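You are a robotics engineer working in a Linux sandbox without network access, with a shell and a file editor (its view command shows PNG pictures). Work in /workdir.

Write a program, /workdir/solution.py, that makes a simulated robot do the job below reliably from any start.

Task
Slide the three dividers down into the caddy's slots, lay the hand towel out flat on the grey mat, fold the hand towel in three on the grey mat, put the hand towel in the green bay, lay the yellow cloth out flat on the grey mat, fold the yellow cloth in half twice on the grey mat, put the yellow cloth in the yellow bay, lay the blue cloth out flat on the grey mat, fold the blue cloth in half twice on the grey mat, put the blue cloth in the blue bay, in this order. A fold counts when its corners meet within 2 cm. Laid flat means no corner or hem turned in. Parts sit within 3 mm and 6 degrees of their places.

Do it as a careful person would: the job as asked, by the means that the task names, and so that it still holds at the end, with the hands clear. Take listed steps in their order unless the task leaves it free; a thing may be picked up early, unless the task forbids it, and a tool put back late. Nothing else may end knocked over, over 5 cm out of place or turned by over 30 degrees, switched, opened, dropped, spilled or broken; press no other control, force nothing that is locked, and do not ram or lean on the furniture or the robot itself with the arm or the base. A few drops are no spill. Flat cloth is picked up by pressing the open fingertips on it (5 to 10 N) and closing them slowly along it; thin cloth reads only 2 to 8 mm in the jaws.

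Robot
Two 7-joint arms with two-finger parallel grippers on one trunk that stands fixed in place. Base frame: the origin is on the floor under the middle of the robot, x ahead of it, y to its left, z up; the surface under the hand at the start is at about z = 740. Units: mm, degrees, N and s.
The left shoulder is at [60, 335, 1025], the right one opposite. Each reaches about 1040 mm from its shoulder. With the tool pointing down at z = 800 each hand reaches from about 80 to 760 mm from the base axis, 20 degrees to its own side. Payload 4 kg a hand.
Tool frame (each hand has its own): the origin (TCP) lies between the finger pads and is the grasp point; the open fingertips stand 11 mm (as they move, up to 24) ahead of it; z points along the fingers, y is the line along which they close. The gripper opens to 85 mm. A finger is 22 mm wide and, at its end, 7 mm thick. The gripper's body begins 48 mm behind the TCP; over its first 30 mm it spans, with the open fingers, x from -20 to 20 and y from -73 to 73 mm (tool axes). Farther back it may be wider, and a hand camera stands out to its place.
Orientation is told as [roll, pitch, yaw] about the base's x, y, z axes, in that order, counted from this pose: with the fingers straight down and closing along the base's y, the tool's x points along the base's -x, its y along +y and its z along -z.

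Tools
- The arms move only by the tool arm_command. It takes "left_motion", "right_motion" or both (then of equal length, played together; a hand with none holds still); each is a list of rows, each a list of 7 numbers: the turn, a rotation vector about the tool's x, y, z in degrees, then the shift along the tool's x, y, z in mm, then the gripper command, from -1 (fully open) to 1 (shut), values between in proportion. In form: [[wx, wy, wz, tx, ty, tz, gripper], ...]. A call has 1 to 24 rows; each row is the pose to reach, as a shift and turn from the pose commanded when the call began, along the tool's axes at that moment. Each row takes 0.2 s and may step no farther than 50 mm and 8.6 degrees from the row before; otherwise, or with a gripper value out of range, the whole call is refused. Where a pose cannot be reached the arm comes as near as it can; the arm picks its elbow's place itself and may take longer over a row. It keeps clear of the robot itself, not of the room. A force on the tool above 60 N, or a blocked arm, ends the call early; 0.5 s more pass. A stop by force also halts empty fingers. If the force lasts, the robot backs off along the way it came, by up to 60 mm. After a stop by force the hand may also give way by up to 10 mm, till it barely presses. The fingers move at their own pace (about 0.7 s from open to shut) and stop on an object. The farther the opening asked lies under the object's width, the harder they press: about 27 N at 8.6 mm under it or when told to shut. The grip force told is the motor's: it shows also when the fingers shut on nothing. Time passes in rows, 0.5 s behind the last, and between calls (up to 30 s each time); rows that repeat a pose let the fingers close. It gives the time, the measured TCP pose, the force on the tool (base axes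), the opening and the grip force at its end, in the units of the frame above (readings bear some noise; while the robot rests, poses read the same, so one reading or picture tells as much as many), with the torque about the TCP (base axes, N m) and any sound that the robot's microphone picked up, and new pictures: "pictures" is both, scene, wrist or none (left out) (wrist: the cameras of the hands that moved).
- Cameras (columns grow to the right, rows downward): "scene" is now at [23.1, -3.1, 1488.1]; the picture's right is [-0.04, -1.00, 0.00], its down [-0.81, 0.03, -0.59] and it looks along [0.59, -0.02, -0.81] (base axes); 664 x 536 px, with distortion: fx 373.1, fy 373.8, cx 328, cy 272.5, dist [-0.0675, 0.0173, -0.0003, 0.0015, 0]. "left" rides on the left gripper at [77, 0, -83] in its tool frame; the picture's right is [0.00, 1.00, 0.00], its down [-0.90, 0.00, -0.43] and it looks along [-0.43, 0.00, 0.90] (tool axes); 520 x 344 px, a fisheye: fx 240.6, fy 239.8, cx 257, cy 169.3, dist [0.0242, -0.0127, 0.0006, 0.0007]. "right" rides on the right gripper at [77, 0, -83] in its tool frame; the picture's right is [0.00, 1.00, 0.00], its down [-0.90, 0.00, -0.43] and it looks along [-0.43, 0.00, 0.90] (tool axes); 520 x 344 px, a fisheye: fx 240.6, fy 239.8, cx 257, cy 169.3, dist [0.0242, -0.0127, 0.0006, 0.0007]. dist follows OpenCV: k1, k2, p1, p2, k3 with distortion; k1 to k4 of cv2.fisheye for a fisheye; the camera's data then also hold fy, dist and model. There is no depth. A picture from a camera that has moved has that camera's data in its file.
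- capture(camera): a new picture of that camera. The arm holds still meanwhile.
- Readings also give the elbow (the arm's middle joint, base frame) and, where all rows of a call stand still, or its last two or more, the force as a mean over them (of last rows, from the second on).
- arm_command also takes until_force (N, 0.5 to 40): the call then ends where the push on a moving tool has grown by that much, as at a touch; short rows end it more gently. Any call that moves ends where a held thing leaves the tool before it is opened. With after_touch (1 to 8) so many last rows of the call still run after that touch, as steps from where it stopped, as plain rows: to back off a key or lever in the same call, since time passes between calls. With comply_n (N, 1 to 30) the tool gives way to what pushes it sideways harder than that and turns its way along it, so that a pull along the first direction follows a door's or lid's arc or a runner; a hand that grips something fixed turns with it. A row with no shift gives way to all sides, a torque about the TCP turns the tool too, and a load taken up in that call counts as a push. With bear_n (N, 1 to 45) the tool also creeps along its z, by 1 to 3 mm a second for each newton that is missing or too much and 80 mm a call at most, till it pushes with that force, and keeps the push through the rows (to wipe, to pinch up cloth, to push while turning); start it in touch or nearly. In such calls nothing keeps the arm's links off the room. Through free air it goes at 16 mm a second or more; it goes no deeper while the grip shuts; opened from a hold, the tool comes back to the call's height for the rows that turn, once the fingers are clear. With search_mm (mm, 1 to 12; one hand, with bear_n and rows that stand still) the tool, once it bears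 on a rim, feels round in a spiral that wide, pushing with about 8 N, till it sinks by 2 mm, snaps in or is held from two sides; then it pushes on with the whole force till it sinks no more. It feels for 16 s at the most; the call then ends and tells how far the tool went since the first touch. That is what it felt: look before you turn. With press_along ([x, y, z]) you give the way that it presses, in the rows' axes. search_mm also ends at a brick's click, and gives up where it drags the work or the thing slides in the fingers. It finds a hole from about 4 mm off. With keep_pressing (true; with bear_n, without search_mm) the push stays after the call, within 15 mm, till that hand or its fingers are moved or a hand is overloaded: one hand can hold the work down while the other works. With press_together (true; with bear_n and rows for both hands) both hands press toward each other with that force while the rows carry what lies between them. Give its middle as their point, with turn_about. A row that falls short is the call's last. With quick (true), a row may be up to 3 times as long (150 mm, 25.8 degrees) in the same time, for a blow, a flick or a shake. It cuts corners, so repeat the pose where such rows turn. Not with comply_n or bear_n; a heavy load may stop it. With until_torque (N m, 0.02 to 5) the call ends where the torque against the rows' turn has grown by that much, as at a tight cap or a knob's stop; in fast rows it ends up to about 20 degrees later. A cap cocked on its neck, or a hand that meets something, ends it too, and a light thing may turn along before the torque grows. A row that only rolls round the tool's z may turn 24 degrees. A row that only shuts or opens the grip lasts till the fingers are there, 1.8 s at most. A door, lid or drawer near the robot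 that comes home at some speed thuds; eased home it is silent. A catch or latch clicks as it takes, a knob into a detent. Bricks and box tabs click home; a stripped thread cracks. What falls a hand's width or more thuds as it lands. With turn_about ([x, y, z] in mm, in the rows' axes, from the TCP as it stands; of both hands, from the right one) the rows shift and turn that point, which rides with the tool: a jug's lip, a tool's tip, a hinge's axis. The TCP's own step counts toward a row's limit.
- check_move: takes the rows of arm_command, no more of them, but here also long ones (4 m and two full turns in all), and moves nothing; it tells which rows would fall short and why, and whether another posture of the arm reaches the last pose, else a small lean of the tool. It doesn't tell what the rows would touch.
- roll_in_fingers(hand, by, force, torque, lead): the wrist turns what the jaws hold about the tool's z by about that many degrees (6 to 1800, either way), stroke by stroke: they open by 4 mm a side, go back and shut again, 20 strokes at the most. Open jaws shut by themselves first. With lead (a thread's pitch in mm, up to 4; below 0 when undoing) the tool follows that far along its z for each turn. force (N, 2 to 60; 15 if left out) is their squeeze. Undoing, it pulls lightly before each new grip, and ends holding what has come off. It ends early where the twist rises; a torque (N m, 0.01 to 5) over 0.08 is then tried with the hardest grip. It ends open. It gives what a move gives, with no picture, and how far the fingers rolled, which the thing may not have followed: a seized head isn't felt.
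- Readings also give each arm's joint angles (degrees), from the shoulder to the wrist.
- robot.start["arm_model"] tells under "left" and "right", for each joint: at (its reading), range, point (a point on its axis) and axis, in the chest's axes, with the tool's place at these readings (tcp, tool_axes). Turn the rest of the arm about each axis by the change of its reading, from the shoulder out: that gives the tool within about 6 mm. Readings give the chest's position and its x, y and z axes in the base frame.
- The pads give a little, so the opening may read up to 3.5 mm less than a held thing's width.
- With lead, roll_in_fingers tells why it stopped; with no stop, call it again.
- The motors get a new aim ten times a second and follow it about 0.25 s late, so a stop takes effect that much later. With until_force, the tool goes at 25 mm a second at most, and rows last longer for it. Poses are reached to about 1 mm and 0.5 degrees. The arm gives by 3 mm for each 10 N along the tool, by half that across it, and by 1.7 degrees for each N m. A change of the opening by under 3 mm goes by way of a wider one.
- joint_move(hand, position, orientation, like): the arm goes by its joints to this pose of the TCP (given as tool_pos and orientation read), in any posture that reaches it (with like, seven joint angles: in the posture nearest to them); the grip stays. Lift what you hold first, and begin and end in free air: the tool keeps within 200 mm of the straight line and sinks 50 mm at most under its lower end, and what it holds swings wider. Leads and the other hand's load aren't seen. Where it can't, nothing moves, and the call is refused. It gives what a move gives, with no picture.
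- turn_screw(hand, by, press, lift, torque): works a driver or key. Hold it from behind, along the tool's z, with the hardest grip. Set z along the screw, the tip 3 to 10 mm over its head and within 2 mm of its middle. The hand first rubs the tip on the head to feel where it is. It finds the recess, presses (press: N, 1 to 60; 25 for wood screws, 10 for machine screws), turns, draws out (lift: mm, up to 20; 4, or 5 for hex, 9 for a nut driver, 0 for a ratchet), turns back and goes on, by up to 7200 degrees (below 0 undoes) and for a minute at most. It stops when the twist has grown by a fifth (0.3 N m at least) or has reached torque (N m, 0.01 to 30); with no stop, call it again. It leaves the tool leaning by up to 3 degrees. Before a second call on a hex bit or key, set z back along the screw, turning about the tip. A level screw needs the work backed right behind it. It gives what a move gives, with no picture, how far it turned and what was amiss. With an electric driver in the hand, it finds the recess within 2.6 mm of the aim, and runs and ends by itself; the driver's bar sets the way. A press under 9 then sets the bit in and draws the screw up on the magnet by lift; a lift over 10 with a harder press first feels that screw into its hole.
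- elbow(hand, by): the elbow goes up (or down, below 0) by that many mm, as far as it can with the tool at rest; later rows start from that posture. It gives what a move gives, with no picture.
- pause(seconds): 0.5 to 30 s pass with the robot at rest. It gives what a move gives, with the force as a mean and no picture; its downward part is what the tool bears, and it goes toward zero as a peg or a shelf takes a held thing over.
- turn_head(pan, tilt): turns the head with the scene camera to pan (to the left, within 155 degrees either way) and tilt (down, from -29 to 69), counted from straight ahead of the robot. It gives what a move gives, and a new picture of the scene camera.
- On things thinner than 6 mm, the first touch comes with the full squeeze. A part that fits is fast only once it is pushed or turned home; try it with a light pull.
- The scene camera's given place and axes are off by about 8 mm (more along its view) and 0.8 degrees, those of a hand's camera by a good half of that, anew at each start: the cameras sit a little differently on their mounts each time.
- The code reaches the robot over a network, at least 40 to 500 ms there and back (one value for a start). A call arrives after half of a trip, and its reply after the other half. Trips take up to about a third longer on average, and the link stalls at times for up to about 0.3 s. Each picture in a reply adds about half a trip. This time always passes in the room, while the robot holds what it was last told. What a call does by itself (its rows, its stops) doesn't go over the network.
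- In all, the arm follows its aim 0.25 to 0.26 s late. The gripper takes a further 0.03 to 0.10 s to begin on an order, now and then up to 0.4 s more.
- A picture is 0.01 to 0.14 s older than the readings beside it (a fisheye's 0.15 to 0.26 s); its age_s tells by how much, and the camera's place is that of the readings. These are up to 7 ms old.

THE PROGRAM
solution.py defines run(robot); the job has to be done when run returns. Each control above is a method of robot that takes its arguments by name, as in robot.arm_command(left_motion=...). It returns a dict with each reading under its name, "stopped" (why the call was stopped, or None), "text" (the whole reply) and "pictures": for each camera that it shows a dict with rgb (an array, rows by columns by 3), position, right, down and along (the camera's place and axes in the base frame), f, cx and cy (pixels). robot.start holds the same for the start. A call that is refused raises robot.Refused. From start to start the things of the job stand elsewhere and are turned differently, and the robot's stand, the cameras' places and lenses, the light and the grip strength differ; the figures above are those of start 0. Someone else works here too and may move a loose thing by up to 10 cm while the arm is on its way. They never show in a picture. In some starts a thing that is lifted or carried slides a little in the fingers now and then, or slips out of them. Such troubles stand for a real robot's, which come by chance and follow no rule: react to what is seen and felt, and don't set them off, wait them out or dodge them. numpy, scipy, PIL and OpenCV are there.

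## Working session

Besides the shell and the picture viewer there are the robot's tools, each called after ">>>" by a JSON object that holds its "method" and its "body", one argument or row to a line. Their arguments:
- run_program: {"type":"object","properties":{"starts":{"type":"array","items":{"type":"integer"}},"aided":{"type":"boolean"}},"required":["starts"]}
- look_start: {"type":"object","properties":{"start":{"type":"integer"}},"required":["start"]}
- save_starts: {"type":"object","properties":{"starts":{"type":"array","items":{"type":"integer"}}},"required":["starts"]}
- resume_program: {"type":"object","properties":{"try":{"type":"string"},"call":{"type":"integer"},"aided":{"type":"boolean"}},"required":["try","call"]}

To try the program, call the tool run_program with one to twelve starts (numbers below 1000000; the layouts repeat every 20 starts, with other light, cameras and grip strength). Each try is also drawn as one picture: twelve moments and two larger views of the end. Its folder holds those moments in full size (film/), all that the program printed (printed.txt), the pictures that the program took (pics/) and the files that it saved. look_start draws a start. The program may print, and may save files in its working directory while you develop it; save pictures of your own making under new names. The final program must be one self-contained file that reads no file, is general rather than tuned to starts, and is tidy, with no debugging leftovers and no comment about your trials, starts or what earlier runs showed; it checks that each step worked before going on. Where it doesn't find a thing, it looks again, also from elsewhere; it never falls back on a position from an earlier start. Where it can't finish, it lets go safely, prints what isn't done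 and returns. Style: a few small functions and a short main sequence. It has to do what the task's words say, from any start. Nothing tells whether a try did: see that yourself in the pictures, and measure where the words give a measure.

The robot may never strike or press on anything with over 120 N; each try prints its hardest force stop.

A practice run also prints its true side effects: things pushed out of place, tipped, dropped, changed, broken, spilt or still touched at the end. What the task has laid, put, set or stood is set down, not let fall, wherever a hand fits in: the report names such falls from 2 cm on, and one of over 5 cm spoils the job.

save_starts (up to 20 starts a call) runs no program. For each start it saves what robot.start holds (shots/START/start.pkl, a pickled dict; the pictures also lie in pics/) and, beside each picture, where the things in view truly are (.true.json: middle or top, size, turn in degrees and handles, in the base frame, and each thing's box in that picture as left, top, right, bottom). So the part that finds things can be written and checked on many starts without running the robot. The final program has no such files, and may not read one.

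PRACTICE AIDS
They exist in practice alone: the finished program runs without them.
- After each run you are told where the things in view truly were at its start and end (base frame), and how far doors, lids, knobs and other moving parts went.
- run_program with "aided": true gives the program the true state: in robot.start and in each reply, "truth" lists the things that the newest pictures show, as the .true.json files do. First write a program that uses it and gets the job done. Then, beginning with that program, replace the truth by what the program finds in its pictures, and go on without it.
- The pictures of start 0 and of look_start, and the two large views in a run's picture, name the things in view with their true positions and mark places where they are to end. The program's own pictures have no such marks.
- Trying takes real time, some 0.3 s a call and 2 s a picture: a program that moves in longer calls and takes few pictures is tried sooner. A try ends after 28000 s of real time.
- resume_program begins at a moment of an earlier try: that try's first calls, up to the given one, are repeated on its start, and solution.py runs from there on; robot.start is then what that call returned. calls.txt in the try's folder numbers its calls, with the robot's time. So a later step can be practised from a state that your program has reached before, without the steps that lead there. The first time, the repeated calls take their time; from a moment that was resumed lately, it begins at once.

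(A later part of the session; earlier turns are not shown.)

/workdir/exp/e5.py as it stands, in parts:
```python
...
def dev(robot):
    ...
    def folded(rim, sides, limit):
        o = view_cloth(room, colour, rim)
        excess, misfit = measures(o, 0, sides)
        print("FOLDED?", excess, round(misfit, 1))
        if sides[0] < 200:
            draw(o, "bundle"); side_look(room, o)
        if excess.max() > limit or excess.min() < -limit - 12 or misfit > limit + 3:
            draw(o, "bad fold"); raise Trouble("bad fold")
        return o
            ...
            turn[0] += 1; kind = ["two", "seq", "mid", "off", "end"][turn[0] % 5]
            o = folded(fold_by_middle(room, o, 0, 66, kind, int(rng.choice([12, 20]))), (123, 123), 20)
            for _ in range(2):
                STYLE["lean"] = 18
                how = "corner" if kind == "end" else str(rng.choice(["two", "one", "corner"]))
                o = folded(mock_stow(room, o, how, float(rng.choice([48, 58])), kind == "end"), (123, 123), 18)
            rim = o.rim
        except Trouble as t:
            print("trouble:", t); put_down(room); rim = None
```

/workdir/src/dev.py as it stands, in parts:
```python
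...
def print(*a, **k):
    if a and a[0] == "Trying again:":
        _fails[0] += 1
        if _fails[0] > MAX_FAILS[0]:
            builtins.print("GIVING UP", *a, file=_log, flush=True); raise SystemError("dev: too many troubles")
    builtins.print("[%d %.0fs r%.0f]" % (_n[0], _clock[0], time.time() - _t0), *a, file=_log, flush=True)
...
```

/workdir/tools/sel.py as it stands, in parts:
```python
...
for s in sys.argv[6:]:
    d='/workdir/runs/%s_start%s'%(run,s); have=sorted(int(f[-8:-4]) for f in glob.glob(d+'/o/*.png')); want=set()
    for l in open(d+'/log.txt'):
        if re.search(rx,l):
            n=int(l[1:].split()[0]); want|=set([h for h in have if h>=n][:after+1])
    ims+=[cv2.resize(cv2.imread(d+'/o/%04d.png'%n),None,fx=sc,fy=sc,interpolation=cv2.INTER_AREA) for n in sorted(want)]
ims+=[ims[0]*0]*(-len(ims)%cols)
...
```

>>> {"method": "run_program", "body": {
  "starts": [106,111,119,201,202,203,204,205,206,207,208,209]
}}

```text
start 106: the program ran to its end; ended at 712 s after 281 calls; force stops 0; side effects: none; picture: runs/016_start106/film.png
truly, at the start (base frame, mm): divider middle [630.0, 369.0, 759.0], turned -97.0 degrees; divider middle [668.0, 364.0, 759.0], turned -97.0 degrees; divider middle [706.0, 360.0, 759.0], turned -97.0 degrees; hand towel middle [724.0, 56.0, 756.0]; grey mat top [660.0, -40.0, 740.0], turned 90.0 degrees; green bay top [532.0, -165.0, 744.0], turned -90.0 degrees; yellow cloth middle [753.0, -295.0, 760.0]; yellow bay top [366.0, -255.0, 744.0], turned -90.0 degrees; blue cloth middle [697.0, -147.0, 759.0]; blue bay top [366.0, -75.0, 744.0], turned -90.0 degrees; cloth caddy middle [442.0, -165.0, 757.0], turned -90.0 degrees; divider holder middle [668.0, 364.0, 748.0], turned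 -97.0 degrees; orange t-shirt middle [396.0, -517.0, 766.0]; shirt basket middle [520.0, -525.0, 765.0], turned -90.0 degrees; orange t-shirt middle [635.0, -509.0, 770.0]
truly, at the end (base frame, mm): divider middle [630.0, 369.0, 759.0], turned -97.0 degrees; divider middle [668.0, 364.0, 759.0], turned -97.0 degrees; divider middle [706.0, 360.0, 759.0], turned -97.0 degrees; hand towel middle [724.0, 56.0, 756.0]; grey mat top [660.0, -40.0, 740.0], turned 90.0 degrees; green bay top [531.0, -173.0, 744.0], turned -90.0 degrees; yellow cloth middle [753.0, -295.0, 760.0]; yellow bay top [364.0, -262.0, 744.0], turned -90.0 degrees; blue cloth middle [434.0, 340.0, 742.0]; blue bay top [366.0, -82.0, 744.0], turned -90.0 degrees; divider holder middle [668.0, 364.0, 748.0], turned -97.0 degrees; cloth caddy middle [441.0, -173.0, 757.0], turned -90.0 degrees

start 111: the program ran to its end; ended at 741 s after 280 calls; force stops 0; side effects: none; picture: runs/016_start111/film.png
truly, at the start (base frame, mm): divider middle [639.0, 325.0, 759.0], turned -103.0 degrees; divider middle [676.0, 317.0, 759.0], turned -103.0 degrees; divider middle [713.0, 308.0, 759.0], turned -103.0 degrees; hand towel middle [724.0, 56.0, 756.0]; grey mat top [660.0, -40.0, 740.0], turned 90.0 degrees; green bay top [531.0, -165.0, 744.0], turned -90.0 degrees; yellow cloth middle [752.0, -295.0, 760.0]; yellow bay top [366.0, -255.0, 744.0], turned -90.0 degrees; blue cloth middle [697.0, -147.0, 759.0]; blue bay top [366.0, -75.0, 744.0], turned -90.0 degrees; cloth caddy middle [442.0, -165.0, 757.0], turned -90.0 degrees; divider holder middle [676.0, 317.0, 748.0], turned -103.0 degrees; orange t-shirt middle [396.0, -517.0, 766.0]; shirt basket middle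 [520.0, -525.0, 765.0], turned -90.0 degrees; orange t-shirt middle [635.0, -509.0, 770.0]
truly, at the end (base frame, mm): divider middle [639.0, 325.0, 759.0], turned -103.0 degrees; divider middle [676.0, 317.0, 759.0], turned -103.0 degrees; divider middle [713.0, 308.0, 759.0], turned -103.0 degrees; hand towel middle [724.0, 56.0, 756.0]; grey mat top [660.0, -40.0, 740.0], turned 90.0 degrees; green bay top [532.0, -167.0, 744.0], turned -90.0 degrees; yellow cloth middle [448.0, 254.0, 742.0]; yellow bay top [366.0, -257.0, 744.0], turned -90.0 degrees; blue cloth middle [697.0, -147.0, 759.0]; blue bay top [366.0, -77.0, 744.0], turned -90.0 degrees; divider holder middle [676.0, 317.0, 748.0], turned -103.0 degrees; cloth caddy middle [442.0, -167.0, 757.0], turned -90.0 degrees

start 119: the program ran to its end; ended at 703 s after 281 calls; force stops 0; side effects: none; picture: runs/016_start119/film.png
truly, at the start (base frame, mm): divider middle [628.0, 388.0, 759.0], turned -114.0 degrees; divider middle [662.0, 373.0, 759.0], turned -114.0 degrees; divider middle [697.0, 357.0, 759.0], turned -114.0 degrees; hand towel middle [724.0, 56.0, 756.0]; grey mat top [660.0, -40.0, 740.0], turned 90.0 degrees; green bay top [532.0, -165.0, 744.0], turned -90.0 degrees; yellow cloth middle [753.0, -295.0, 760.0]; yellow bay top [366.0, -255.0, 744.0], turned -90.0 degrees; blue cloth middle [697.0, -147.0, 759.0]; blue bay top [366.0, -75.0, 744.0], turned -90.0 degrees; cloth caddy middle [442.0, -165.0, 757.0], turned -90.0 degrees; divider holder middle [662.0, 373.0, 748.0], turned -114.0 degrees; orange t-shirt middle [396.0, -517.0, 766.0]; shirt basket middle [520.0, -525.0, 765.0], turned -90.0 degrees; orange t-shirt middle [635.0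, -509.0, 770.0]
truly, at the end (base frame, mm): divider middle [628.0, 388.0, 759.0], turned -114.0 degrees; divider middle [662.0, 373.0, 759.0], turned -114.0 degrees; divider middle [697.0, 357.0, 759.0], turned -114.0 degrees; hand towel middle [724.0, 56.0, 756.0]; grey mat top [660.0, -40.0, 740.0], turned 90.0 degrees; green bay top [534.0, -190.0, 744.0], turned -89.0 degrees; yellow cloth middle [447.0, 112.0, 746.0]; yellow bay top [370.0, -283.0, 744.0], turned -89.0 degrees; blue cloth middle [697.0, -147.0, 759.0]; blue bay top [367.0, -103.0, 744.0], turned -89.0 degrees; cloth caddy middle [444.0, -192.0, 757.0], turned -89.0 degrees; divider holder middle [662.0, 373.0, 748.0], turned -114.0 degrees; orange t-shirt middle [396.0, -517.0, 766.0]; shirt basket middle [520.0, -525.0, 765.0], turned -90.0 degrees

start 201: the program ran to its end; ended at 706 s after 281 calls; force stops 0; side effects: none; picture: runs/016_start201/film.png
truly, at the start (base frame, mm): divider middle [627.0, 328.0, 759.0], turned -86.0 degrees; divider middle [665.0, 331.0, 759.0], turned -86.0 degrees; divider middle [703.0, 334.0, 759.0], turned -86.0 degrees; hand towel middle [724.0, 56.0, 756.0]; grey mat top [660.0, -40.0, 740.0], turned 90.0 degrees; green bay top [532.0, -165.0, 744.0], turned -90.0 degrees; yellow cloth middle [753.0, -295.0, 760.0]; yellow bay top [366.0, -255.0, 744.0], turned -90.0 degrees; blue cloth middle [697.0, -147.0, 759.0]; blue bay top [366.0, -75.0, 744.0], turned -90.0 degrees; cloth caddy middle [442.0, -165.0, 757.0], turned -90.0 degrees; orange t-shirt middle [396.0, -517.0, 766.0]; shirt basket middle [520.0, -525.0, 765.0], turned -90.0 degrees; orange t-shirt middle [635.0, -509.0, 770.0]; divider holder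 middle [665.0, 331.0, 748.0], turned -86.0 degrees
truly, at the end (base frame, mm): divider middle [627.0, 328.0, 759.0], turned -86.0 degrees; divider middle [665.0, 331.0, 759.0], turned -86.0 degrees; divider middle [703.0, 334.0, 759.0], turned -86.0 degrees; hand towel middle [724.0, 56.0, 756.0]; grey mat top [660.0, -40.0, 740.0], turned 90.0 degrees; green bay top [531.0, -166.0, 744.0], turned -90.0 degrees; yellow cloth middle [495.0, 217.0, 746.0]; yellow bay top [366.0, -256.0, 744.0], turned -90.0 degrees; blue cloth middle [697.0, -147.0, 759.0]; blue bay top [366.0, -76.0, 744.0], turned -90.0 degrees; divider holder middle [665.0, 331.0, 748.0], turned -86.0 degrees; cloth caddy middle [442.0, -166.0, 757.0], turned -90.0 degrees; fuse middle [595.0, 678.0, 753.0], turned -90.0 degrees; fuse middle [637.0, 678.0, 753.0], turned -90.0 degrees; control knob middle [541.0, 687.0, 752.0], turned -90.0 degrees; fuse middle [679.0, 678.0, 753.0], turned -90.0 degrees

start 202: the program ran to its end; ended at 739 s after 316 calls; force stops 0; side effects: none; picture: runs/016_start202/film.png
truly, at the start (base frame, mm): divider middle [631.0, 372.0, 759.0], turned -91.0 degrees; divider middle [669.0, 372.0, 759.0], turned -91.0 degrees; divider middle [707.0, 371.0, 759.0], turned -91.0 degrees; hand towel middle [724.0, 56.0, 756.0]; grey mat top [660.0, -40.0, 740.0], turned 90.0 degrees; green bay top [531.0, -165.0, 744.0], turned -90.0 degrees; yellow cloth middle [752.0, -295.0, 760.0]; yellow bay top [366.0, -255.0, 744.0], turned -90.0 degrees; blue cloth middle [697.0, -147.0, 759.0]; blue bay top [366.0, -75.0, 744.0], turned -90.0 degrees; cloth caddy middle [442.0, -165.0, 757.0], turned -90.0 degrees; divider holder middle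 [669.0, 372.0, 748.0], turned -91.0 degrees; orange t-shirt middle [635.0, -509.0, 770.0]; orange t-shirt middle [396.0, -517.0, 766.0]; shirt basket middle [520.0, -525.0, 765.0], turned -90.0 degrees
truly, at the end (base frame, mm): divider middle [631.0, 372.0, 759.0], turned -91.0 degrees; divider middle [669.0, 372.0, 759.0], turned -91.0 degrees; divider middle [707.0, 371.0, 759.0], turned -91.0 degrees; hand towel middle [724.0, 56.0, 756.0]; grey mat top [660.0, -40.0, 740.0], turned 90.0 degrees; green bay top [532.0, -173.0, 744.0], turned -90.0 degrees; yellow cloth middle [752.0, -295.0, 760.0]; yellow bay top [367.0, -264.0, 744.0], turned -90.0 degrees; blue cloth middle [411.0, 204.0, 743.0]; blue bay top [366.0, -84.0, 744.0], turned -90.0 degrees; cloth caddy middle [442.0, -173.0, 757.0], turned -90.0 degrees; divider holder middle [669.0, 372.0, 748.0], turned -91.0 degrees

start 203: the program ran to its end; ended at 704 s after 300 calls; force stops 0; side effects: none; picture: runs/016_start203/film.png
truly, at the start (base frame, mm): divider middle [582.0, 263.0, 759.0], turned -87.0 degrees; divider middle [620.0, 264.0, 759.0], turned -87.0 degrees; divider middle [658.0, 266.0, 759.0], turned -87.0 degrees; hand towel middle [674.0, 6.0, 756.0]; grey mat top [610.0, -90.0, 740.0], turned 90.0 degrees; green bay top [482.0, -215.0, 744.0], turned -90.0 degrees; yellow cloth middle [703.0, -345.0, 760.0]; yellow bay top [316.0, -305.0, 744.0], turned -90.0 degrees; blue cloth middle [647.0, -197.0, 759.0]; blue bay top [316.0, -125.0, 744.0], turned -90.0 degrees; cloth caddy middle [392.0, -215.0, 757.0], turned -90.0 degrees; divider holder middle [620.0, 264.0, 748.0], turned -87.0 degrees; orange t-shirt middle [585.0, -559.0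, 770.0]
truly, at the end (base frame, mm): divider middle [582.0, 263.0, 759.0], turned -87.0 degrees; divider middle [620.0, 264.0, 759.0], turned -87.0 degrees; divider middle [658.0, 266.0, 759.0], turned -87.0 degrees; hand towel middle [674.0, 6.0, 756.0]; grey mat top [610.0, -90.0, 740.0], turned 90.0 degrees; green bay top [480.0, -232.0, 744.0], turned -91.0 degrees; yellow cloth middle [424.0, 75.0, 749.0]; yellow bay top [313.0, -320.0, 744.0], turned -91.0 degrees; blue cloth middle [648.0, -195.0, 758.0]; blue bay top [315.0, -140.0, 744.0], turned -91.0 degrees; cloth caddy middle [390.0, -231.0, 757.0], turned -91.0 degrees; divider holder middle [620.0, 264.0, 748.0], turned -87.0 degrees

start 204: the program ran to its end; ended at 711 s after 283 calls; force stops 0; side effects: none; picture: runs/016_start204/film.png
truly, at the start (base frame, mm): divider middle [628.0, 346.0, 759.0], turned -113.0 degrees; divider middle [663.0, 332.0, 759.0], turned -113.0 degrees; divider middle [698.0, 317.0, 759.0], turned -113.0 degrees; hand towel middle [724.0, 56.0, 756.0]; grey mat top [660.0, -40.0, 740.0], turned 90.0 degrees; green bay top [531.0, -165.0, 744.0], turned -90.0 degrees; yellow cloth middle [752.0, -295.0, 760.0]; yellow bay top [366.0, -255.0, 744.0], turned -90.0 degrees; blue cloth middle [697.0, -147.0, 759.0]; blue bay top [366.0, -75.0, 744.0], turned -90.0 degrees; cloth caddy middle [442.0, -165.0, 757.0], turned -90.0 degrees; divider holder middle [663.0, 332.0, 748.0], turned -113.0 degrees; orange t-shirt middle [635.0, -509.0, 770.0]; orange t-shirt middle [396.0, -517.0, 766.0]; shirt basket middle [520.0, -525.0, 765.0], turned -90.0 degrees
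truly, at the end (base frame, mm): divider middle [628.0, 346.0, 759.0], turned -113.0 degrees; divider middle [663.0, 332.0, 759.0], turned -113.0 degrees; divider middle [698.0, 317.0, 759.0], turned -113.0 degrees; hand towel middle [724.0, 56.0, 756.0]; grey mat top [660.0, -40.0, 740.0], turned 90.0 degrees; green bay top [534.0, -201.0, 744.0], turned -89.0 degrees; yellow cloth middle [752.0, -295.0, 760.0]; yellow bay top [370.0, -295.0, 744.0], turned -89.0 degrees; blue cloth middle [447.0, 134.0, 748.0]; blue bay top [366.0, -115.0, 744.0], turned -89.0 degrees; cloth caddy middle [444.0, -203.0, 757.0], turned -89.0 degrees; divider holder middle [663.0, 332.0, 748.0], turned -113.0 degrees

start 205: the program ran to its end; ended at 711 s after 276 calls; force stops 0; side effects: none; picture: runs/016_start205/film.png
truly, at the start (base frame, mm): divider middle [627.0, 351.0, 759.0], turned -90.0 degrees; divider middle [665.0, 351.0, 759.0], turned -90.0 degrees; divider middle [703.0, 351.0, 759.0], turned -90.0 degrees; hand towel middle [724.0, 56.0, 756.0]; grey mat top [660.0, -40.0, 740.0], turned 90.0 degrees; green bay top [532.0, -165.0, 744.0], turned -90.0 degrees; yellow cloth middle [753.0, -295.0, 760.0]; yellow bay top [366.0, -255.0, 744.0], turned -90.0 degrees; blue cloth middle [697.0, -147.0, 759.0]; blue bay top [366.0, -75.0, 744.0], turned -90.0 degrees; control knob middle [541.0, 687.0, 752.0], turned -90.0 degrees; control knob middle [541.0, 743.0, 752.0], turned -90.0 degrees; fuse middle [595.0, 678.0, 753.0], turned -90.0 degrees; cloth caddy middle [442.0, -165.0, 757.0], turned -90.0 degrees; relay middle [607.0, 743.0, 761.0], turned -75.0 degrees; fuse middle [637.0, 678.0, 753.0], turned -90.0 degrees
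truly, at the end (base frame, mm): divider middle [627.0, 351.0, 759.0], turned -90.0 degrees; divider middle [665.0, 351.0, 759.0], turned -90.0 degrees; divider middle [703.0, 351.0, 759.0], turned -90.0 degrees; hand towel middle [724.0, 56.0, 756.0]; grey mat top [660.0, -40.0, 740.0], turned 90.0 degrees; green bay top [532.0, -177.0, 744.0], turned -90.0 degrees; yellow cloth middle [396.0, 366.0, 751.0]; yellow bay top [366.0, -267.0, 744.0], turned -90.0 degrees; blue cloth middle [697.0, -147.0, 759.0]; blue bay top [366.0, -87.0, 744.0], turned -90.0 degrees; cloth caddy middle [442.0, -177.0, 757.0], turned -90.0 degrees; divider holder middle [665.0, 351.0, 748.0], turned -90.0 degrees; orange t-shirt middle [396.0, -517.0, 766.0]; control knob middle [541.0, 687.0, 752.0], turned -90.0 degrees; shirt basket middle [520.0, -525.0, 765.0], turned -90.0 degrees

start 206: the program ran to its end; ended at 712 s after 282 calls; force stops 0; side effects: none; picture: runs/016_start206/film.png
truly, at the start (base frame, mm): divider middle [630.0, 369.0, 759.0], turned -97.0 degrees; divider middle [668.0, 364.0, 759.0], turned -97.0 degrees; divider middle [706.0, 360.0, 759.0], turned -97.0 degrees; hand towel middle [724.0, 56.0, 756.0]; grey mat top [660.0, -40.0, 740.0], turned 90.0 degrees; green bay top [532.0, -165.0, 744.0], turned -90.0 degrees; yellow cloth middle [753.0, -295.0, 760.0]; yellow bay top [366.0, -255.0, 744.0], turned -90.0 degrees; blue cloth middle [697.0, -147.0, 759.0]; blue bay top [366.0, -75.0, 744.0], turned -90.0 degrees; cloth caddy middle [442.0, -165.0, 757.0], turned -90.0 degrees; control knob middle [541.0, 687.0, 752.0], turned -90.0 degrees; control knob middle [541.0, 743.0, 752.0], turned -90.0 degrees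; fuse middle [595.0, 678.0, 753.0], turned -90.0 degrees; relay middle [607.0, 743.0, 761.0], turned -75.0 degrees; fuse middle [637.0, 678.0, 753.0], turned -90.0 degrees
truly, at the end (base frame, mm): divider middle [630.0, 369.0, 759.0], turned -97.0 degrees; divider middle [668.0, 364.0, 759.0], turned -97.0 degrees; divider middle [706.0, 360.0, 759.0], turned -97.0 degrees; hand towel middle [724.0, 56.0, 756.0]; grey mat top [660.0, -40.0, 740.0], turned 90.0 degrees; green bay top [531.0, -175.0, 744.0], turned -90.0 degrees; yellow cloth middle [753.0, -295.0, 760.0]; yellow bay top [366.0, -265.0, 744.0], turned -90.0 degrees; blue cloth middle [437.0, 250.0, 745.0]; blue bay top [366.0, -85.0, 744.0], turned -90.0 degrees; divider holder middle [668.0, 364.0, 748.0], turned -97.0 degrees; cloth caddy middle [442.0, -175.0, 757.0], turned -90.0 degrees

start 207: the program ran to its end; ended at 746 s after 300 calls; force stops 0; side effects: none; picture: runs/016_start207/film.png
truly, at the start (base frame, mm): divider middle [628.0, 360.0, 759.0], turned -100.0 degrees; divider middle [665.0, 354.0, 759.0], turned -100.0 degrees; divider middle [703.0, 347.0, 759.0], turned -100.0 degrees; hand towel middle [724.0, 56.0, 756.0]; grey mat top [660.0, -40.0, 740.0], turned 90.0 degrees; green bay top [532.0, -165.0, 744.0], turned -90.0 degrees; yellow cloth middle [753.0, -295.0, 760.0]; yellow bay top [366.0, -255.0, 744.0], turned -90.0 degrees; blue cloth middle [697.0, -147.0, 759.0]; blue bay top [366.0, -75.0, 744.0], turned -90.0 degrees; cloth caddy middle [442.0, -165.0, 757.0], turned -90.0 degrees; divider holder middle [665.0, 354.0, 748.0], turned -100.0 degrees
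truly, at the end (base frame, mm): divider middle [628.0, 360.0, 759.0], turned -100.0 degrees; divider middle [665.0, 354.0, 759.0], turned -100.0 degrees; divider middle [703.0, 347.0, 759.0], turned -100.0 degrees; hand towel middle [724.0, 56.0, 756.0]; grey mat top [660.0, -40.0, 740.0], turned 90.0 degrees; green bay top [531.0, -156.0, 744.0], turned -91.0 degrees; yellow cloth middle [451.0, 193.0, 742.0]; yellow bay top [365.0, -244.0, 744.0], turned -91.0 degrees; blue cloth middle [697.0, -147.0, 759.0]; blue bay top [367.0, -64.0, 744.0], turned -91.0 degrees; cloth caddy middle [442.0, -155.0, 757.0], turned -91.0 degrees; divider holder middle [665.0, 354.0, 748.0], turned -100.0 degrees; control knob middle [541.0, 687.0, 752.0], turned -90.0 degrees; fuse middle [595.0, 678.0, 753.0], turned -90.0 degrees; fuse middle [637.0, 678.0, 753.0], turned -90.0 degrees; control knob middle [541.0, 743.0, 752.0], turned -90.0 degrees

start 208: the program ran to its end; ended at 709 s after 269 calls; force stops 0; side effects: none; picture: runs/016_start208/film.png
truly, at the start (base frame, mm): divider middle [637.0, 307.0, 759.0], turned -78.0 degrees; divider middle [674.0, 315.0, 759.0], turned -78.0 degrees; divider middle [711.0, 323.0, 759.0], turned -78.0 degrees; hand towel middle [724.0, 56.0, 756.0]; grey mat top [660.0, -40.0, 740.0], turned 90.0 degrees; green bay top [531.0, -165.0, 744.0], turned -90.0 degrees; yellow cloth middle [752.0, -295.0, 760.0]; yellow bay top [366.0, -255.0, 744.0], turned -90.0 degrees; blue cloth middle [697.0, -147.0, 759.0]; blue bay top [366.0, -75.0, 744.0], turned -90.0 degrees; cloth caddy middle [442.0, -165.0, 757.0], turned -90.0 degrees; orange t-shirt middle [635.0, -509.0, 770.0]; shirt basket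 middle [520.0, -525.0, 765.0], turned -90.0 degrees; orange t-shirt middle [396.0, -517.0, 766.0]; divider holder middle [674.0, 315.0, 748.0], turned -78.0 degrees
truly, at the end (base frame, mm): divider middle [637.0, 307.0, 759.0], turned -78.0 degrees; divider middle [674.0, 315.0, 759.0], turned -78.0 degrees; divider middle [711.0, 323.0, 759.0], turned -78.0 degrees; hand towel middle [724.0, 56.0, 756.0]; grey mat top [660.0, -40.0, 740.0], turned 90.0 degrees; green bay top [531.0, -165.0, 744.0], turned -90.0 degrees; yellow cloth middle [752.0, -295.0, 760.0]; yellow bay top [366.0, -255.0, 744.0], turned -90.0 degrees; blue cloth middle [413.0, 170.0, 747.0]; blue bay top [366.0, -75.0, 744.0], turned -90.0 degrees; cloth caddy middle [442.0, -165.0, 757.0], turned -90.0 degrees; divider holder middle [674.0, 315.0, 748.0], turned -78.0 degrees; orange t-shirt middle [396.0, -517.0, 766.0]; shirt basket middle [520.0, -525.0, 765.0], turned -90.0 degrees

start 209: the program ran to its end; ended at 779 s after 325 calls; force stops 0; side effects: none; picture: runs/016_start209/film.png
truly, at the start (base frame, mm): divider middle [640.0, 382.0, 759.0], turned -96.0 degrees; divider middle [678.0, 378.0, 759.0], turned -96.0 degrees; divider middle [715.0, 374.0, 759.0], turned -96.0 degrees; hand towel middle [724.0, 56.0, 756.0]; grey mat top [660.0, -40.0, 740.0], turned 90.0 degrees; green bay top [531.0, -165.0, 744.0], turned -90.0 degrees; yellow cloth middle [752.0, -295.0, 760.0]; yellow bay top [366.0, -255.0, 744.0], turned -90.0 degrees; blue cloth middle [697.0, -147.0, 759.0]; blue bay top [366.0, -75.0, 744.0], turned -90.0 degrees; cloth caddy middle [442.0, -165.0, 757.0], turned -90.0 degrees; control knob middle [541.0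, 687.0, 752.0], turned -90.0 degrees; orange t-shirt middle [396.0, -517.0, 766.0]; control knob middle [541.0, 743.0, 752.0], turned -90.0 degrees; orange t-shirt middle [635.0, -509.0, 770.0]; shirt basket middle [520.0, -525.0, 765.0], turned -90.0 degrees
truly, at the end (base frame, mm): divider middle [640.0, 382.0, 759.0], turned -96.0 degrees; divider middle [678.0, 378.0, 759.0], turned -96.0 degrees; divider middle [715.0, 374.0, 759.0], turned -96.0 degrees; hand towel middle [724.0, 56.0, 756.0]; grey mat top [660.0, -40.0, 740.0], turned 90.0 degrees; green bay top [534.0, -183.0, 744.0], turned -89.0 degrees; yellow cloth middle [397.0, 184.0, 749.0]; yellow bay top [370.0, -276.0, 744.0], turned -89.0 degrees; blue cloth middle [697.0, -147.0, 759.0]; blue bay top [368.0, -96.0, 744.0], turned -89.0 degrees; cloth caddy middle [445.0, -185.0, 757.0], turned -89.0 degrees; divider holder middle [678.0, 378.0, 748.0], turned -96.0 degrees; orange t-shirt middle [396.0, -517.0, 766.0]; shirt basket middle [520.0, -525.0, 765.0], turned -90.0 degrees
```

```bash
cd /workdir; cat > tools/bund.py <<'E'
import sys, cv2, numpy as np, glob, re
# bund.py run starts... : per bundle inspection a top view + side view, labelled with the action and grips
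run=sys.argv[1]; tiles=[]
for s in sys.argv[2:]:
    d='/workdir/runs/%s_start%s'%(run,s); have=sorted(int(f[-8:-4]) for f in glob.glob(d+'/o/*.png')); act=''; grips=[]
    for l in open(d+'/log.txt'):
        if not l.startswith('['): continue
        n=int(l[1:].split()[0]); w=l.split()[3:]
        if w[0] in ('MIDDLE','STOW'): act=w[0][0]+' '+' '.join(w[1:3 if w[0]=='STOW' else 4]); grips=[]
        if w[0]=='PLAN': act=''
        if w[0]=='PINCH': grips.append(w[1][0]+w[-1])
        if w[0]=='trouble:' and act and 'bad fold' not in l: print(s,n,act,grips,' '.join(w[1:]))
        if w[0]=='FOLDED?' and act and not act.startswith('M two 48'):
            side=[h for h in have if h>n][:1]
            top=cv2.getRectSubPix(cv2.imread(d+'/o/%04d.png'%n),(200,200),(220,220))
            sd=cv2.imread(d+'/o/%04d.png'%side[0]) if side else top
            t=np.hstack([top,cv2.resize(sd,(200,200),interpolation=cv2.INTER_AREA)]); t=np.vstack([t,np.full((20,400,3),255,np.uint8)])
            cv2.putText(t,'%s:%d %s %s'%(s,n,act,' '.join(grips)),(3,215),0,0.5,(0,0,0),1); tiles.append((act,t))
cols=4; tiles=[t for a,t in tiles]; tiles+=[tiles[0]*0]*(-len(tiles)%cols)
for k in range(0,len(tiles),32): cv2.imwrite('/workdir/view/b%d.png'%(k//32),np.vstack([np.hstack(tiles[i:i+cols]) for i in range(k,min(k+32,len(tiles)),cols)]))
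print(len(tiles))
E
python3 tools/bund.py 016 106 111 119 201 202 203 204 205 206 207 208 209; grep -h "trouble\|ROUTE\|Error\|STOP" runs/016_*/log.txt | sed 's/^\[[^]]*\]//; s/[0-9]\+/N/g' | cut -c1-90 | sort | uniq -c | sort -rn | head
```

```text
207 299 M two 66 20 ['l0.1', 'r5.4'] the cloth is not in the fingers
44
     51  trouble: the arms are in each other's way
     11  trouble: the cloth is not in the fingers
     11  trouble: bad fold
      6  STOP stopped in row N (left hand): the held thing left the tool; the commanded pose is no
      4  STOP stopped in row N (right hand): the held thing left the tool; the commanded pose is n
      2  trouble: a hand was stopped with the cloth
      2  STOP stopped in row N (left hand): the arm was blocked (arm near the other arm); the comm
      2  ROUTE N [array([N.N, N.N, N.N,   N.N,   N.N,  N.N]), array([ N.N, -N.N, N.N,    N. ,   -N
      2  ROUTE N [array([N.N, N.N, N.N,   N. ,   N.N,  N.N]), array([ N.N, -N.N,  N.N,   -N.N,    
      2  ROUTE N [array([ N.N,  N.N,  N.N,    N.N,   N.N, -N.N]), array([ N.N, -N.N, N. ,   -N.N, 
```

View /workdir/view/b0.png

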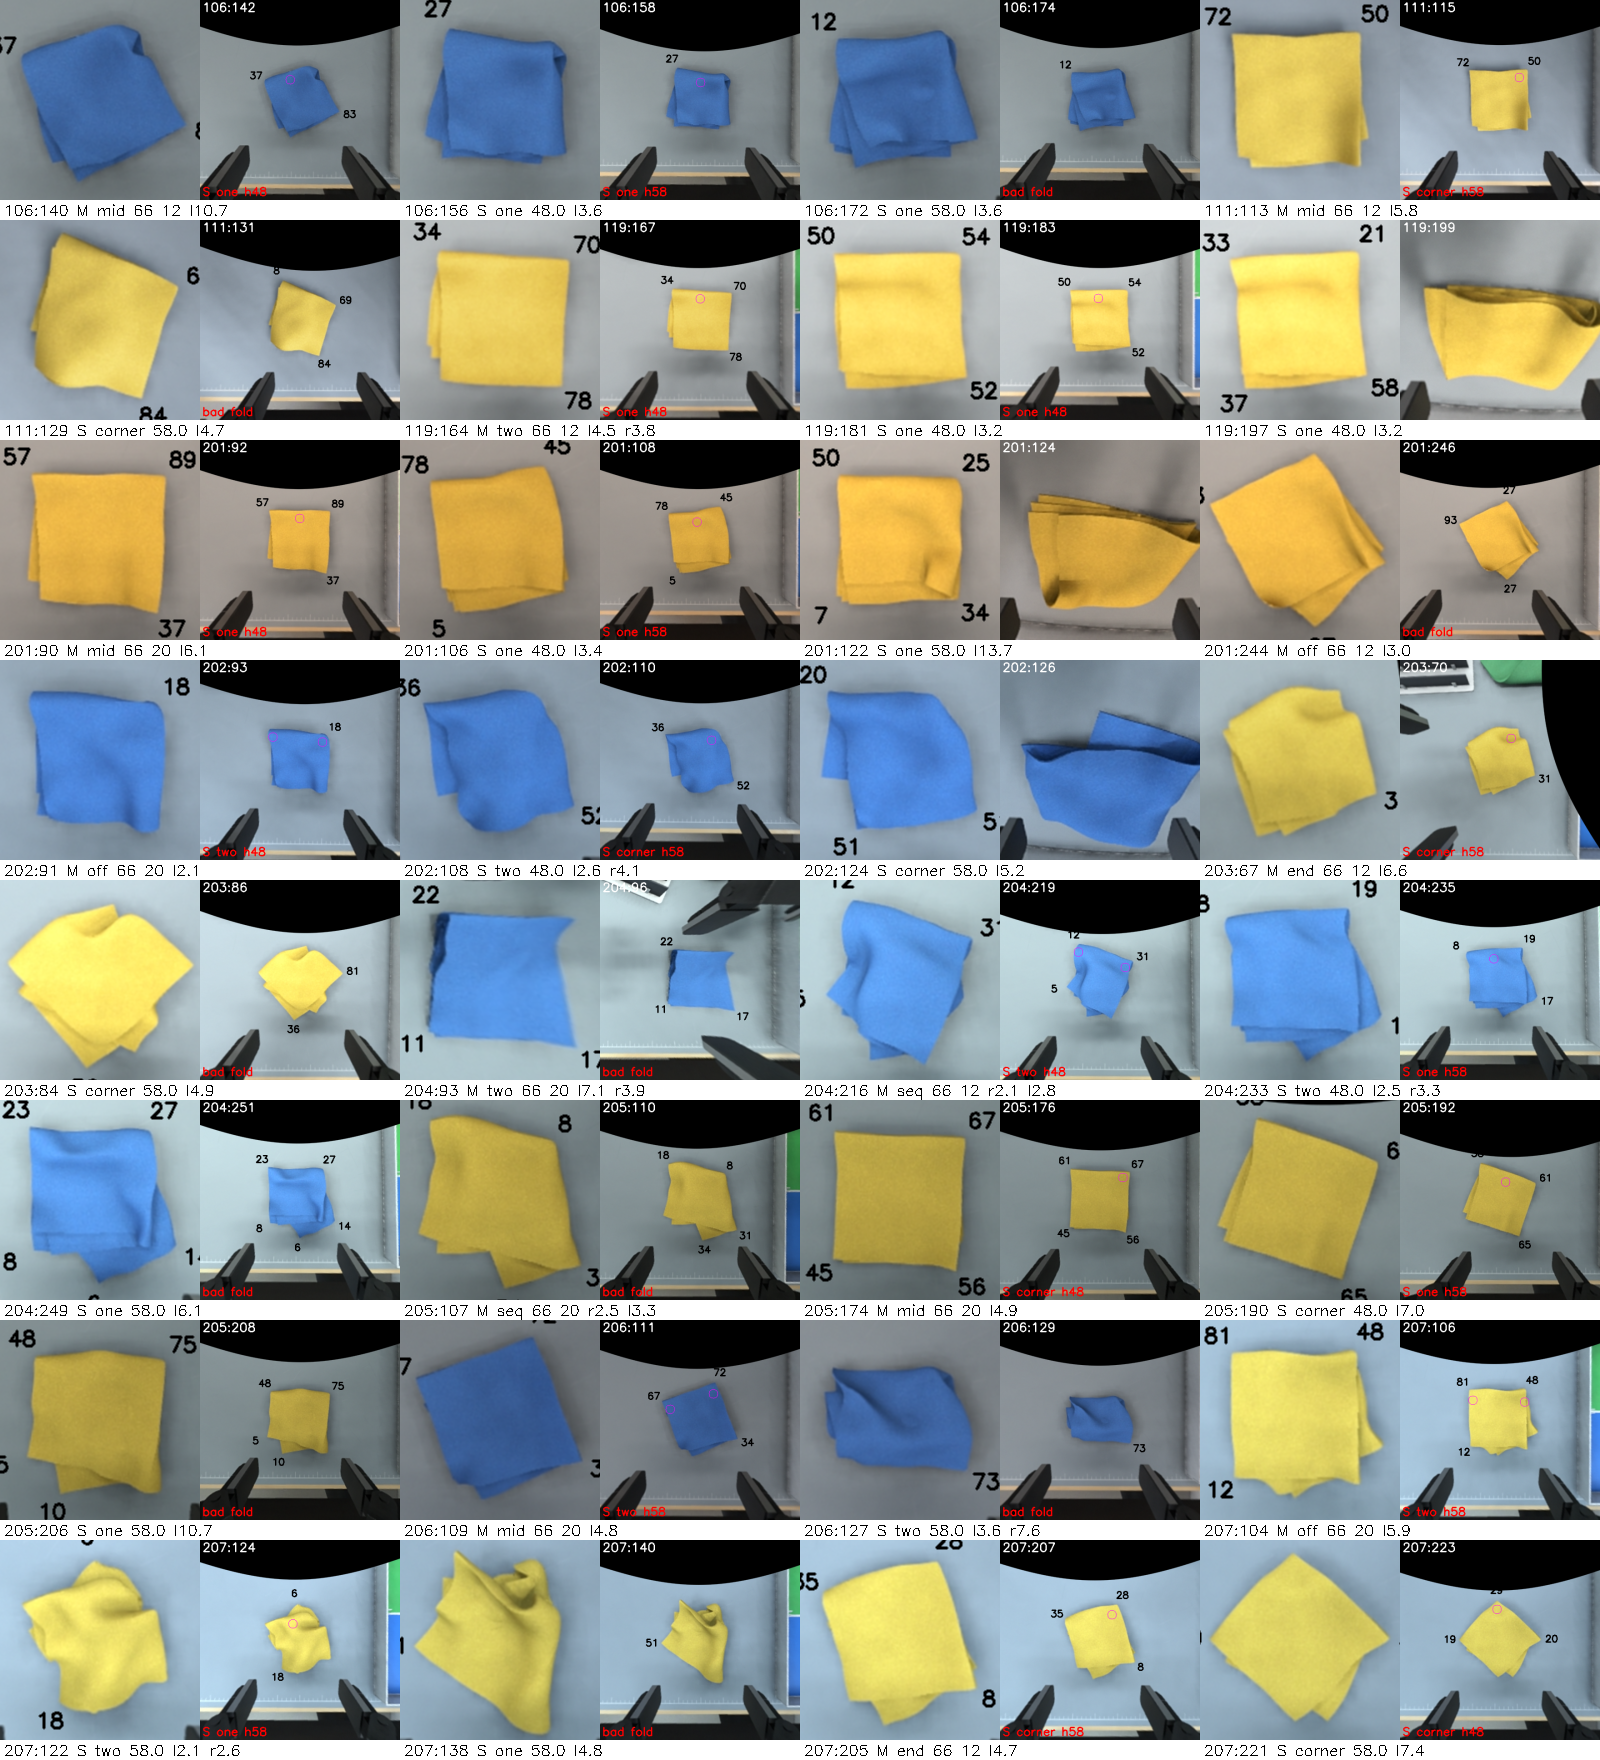

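```bash
cd /workdir && wc -l src/*.py exp/e5.py exp/e4.py exp/e3.py && ls runs | tail -30
```

```text
   141 src/base.py
   209 src/caddy.py
   322 src/cloth.py
    72 src/dev.py
   290 src/dividers.py
   186 src/rig.py
   142 src/sight.py
   128 src/vision.py
   172 exp/e5.py
   209 exp/e4.py
    40 exp/e3.py
  1911 total
014_start204
014_start205
014_start206
014_start207
014_start208
014_start209
015_start106
015_start111
015_start119
015_start201
015_start202
015_start203
015_start204
015_start205
015_start206
015_start207
015_start208
015_start209
016_start106
016_start111
016_start119
016_start201
016_start202
016_start203
016_start204
016_start205
016_start206
016_start207
016_start208
016_start209
```

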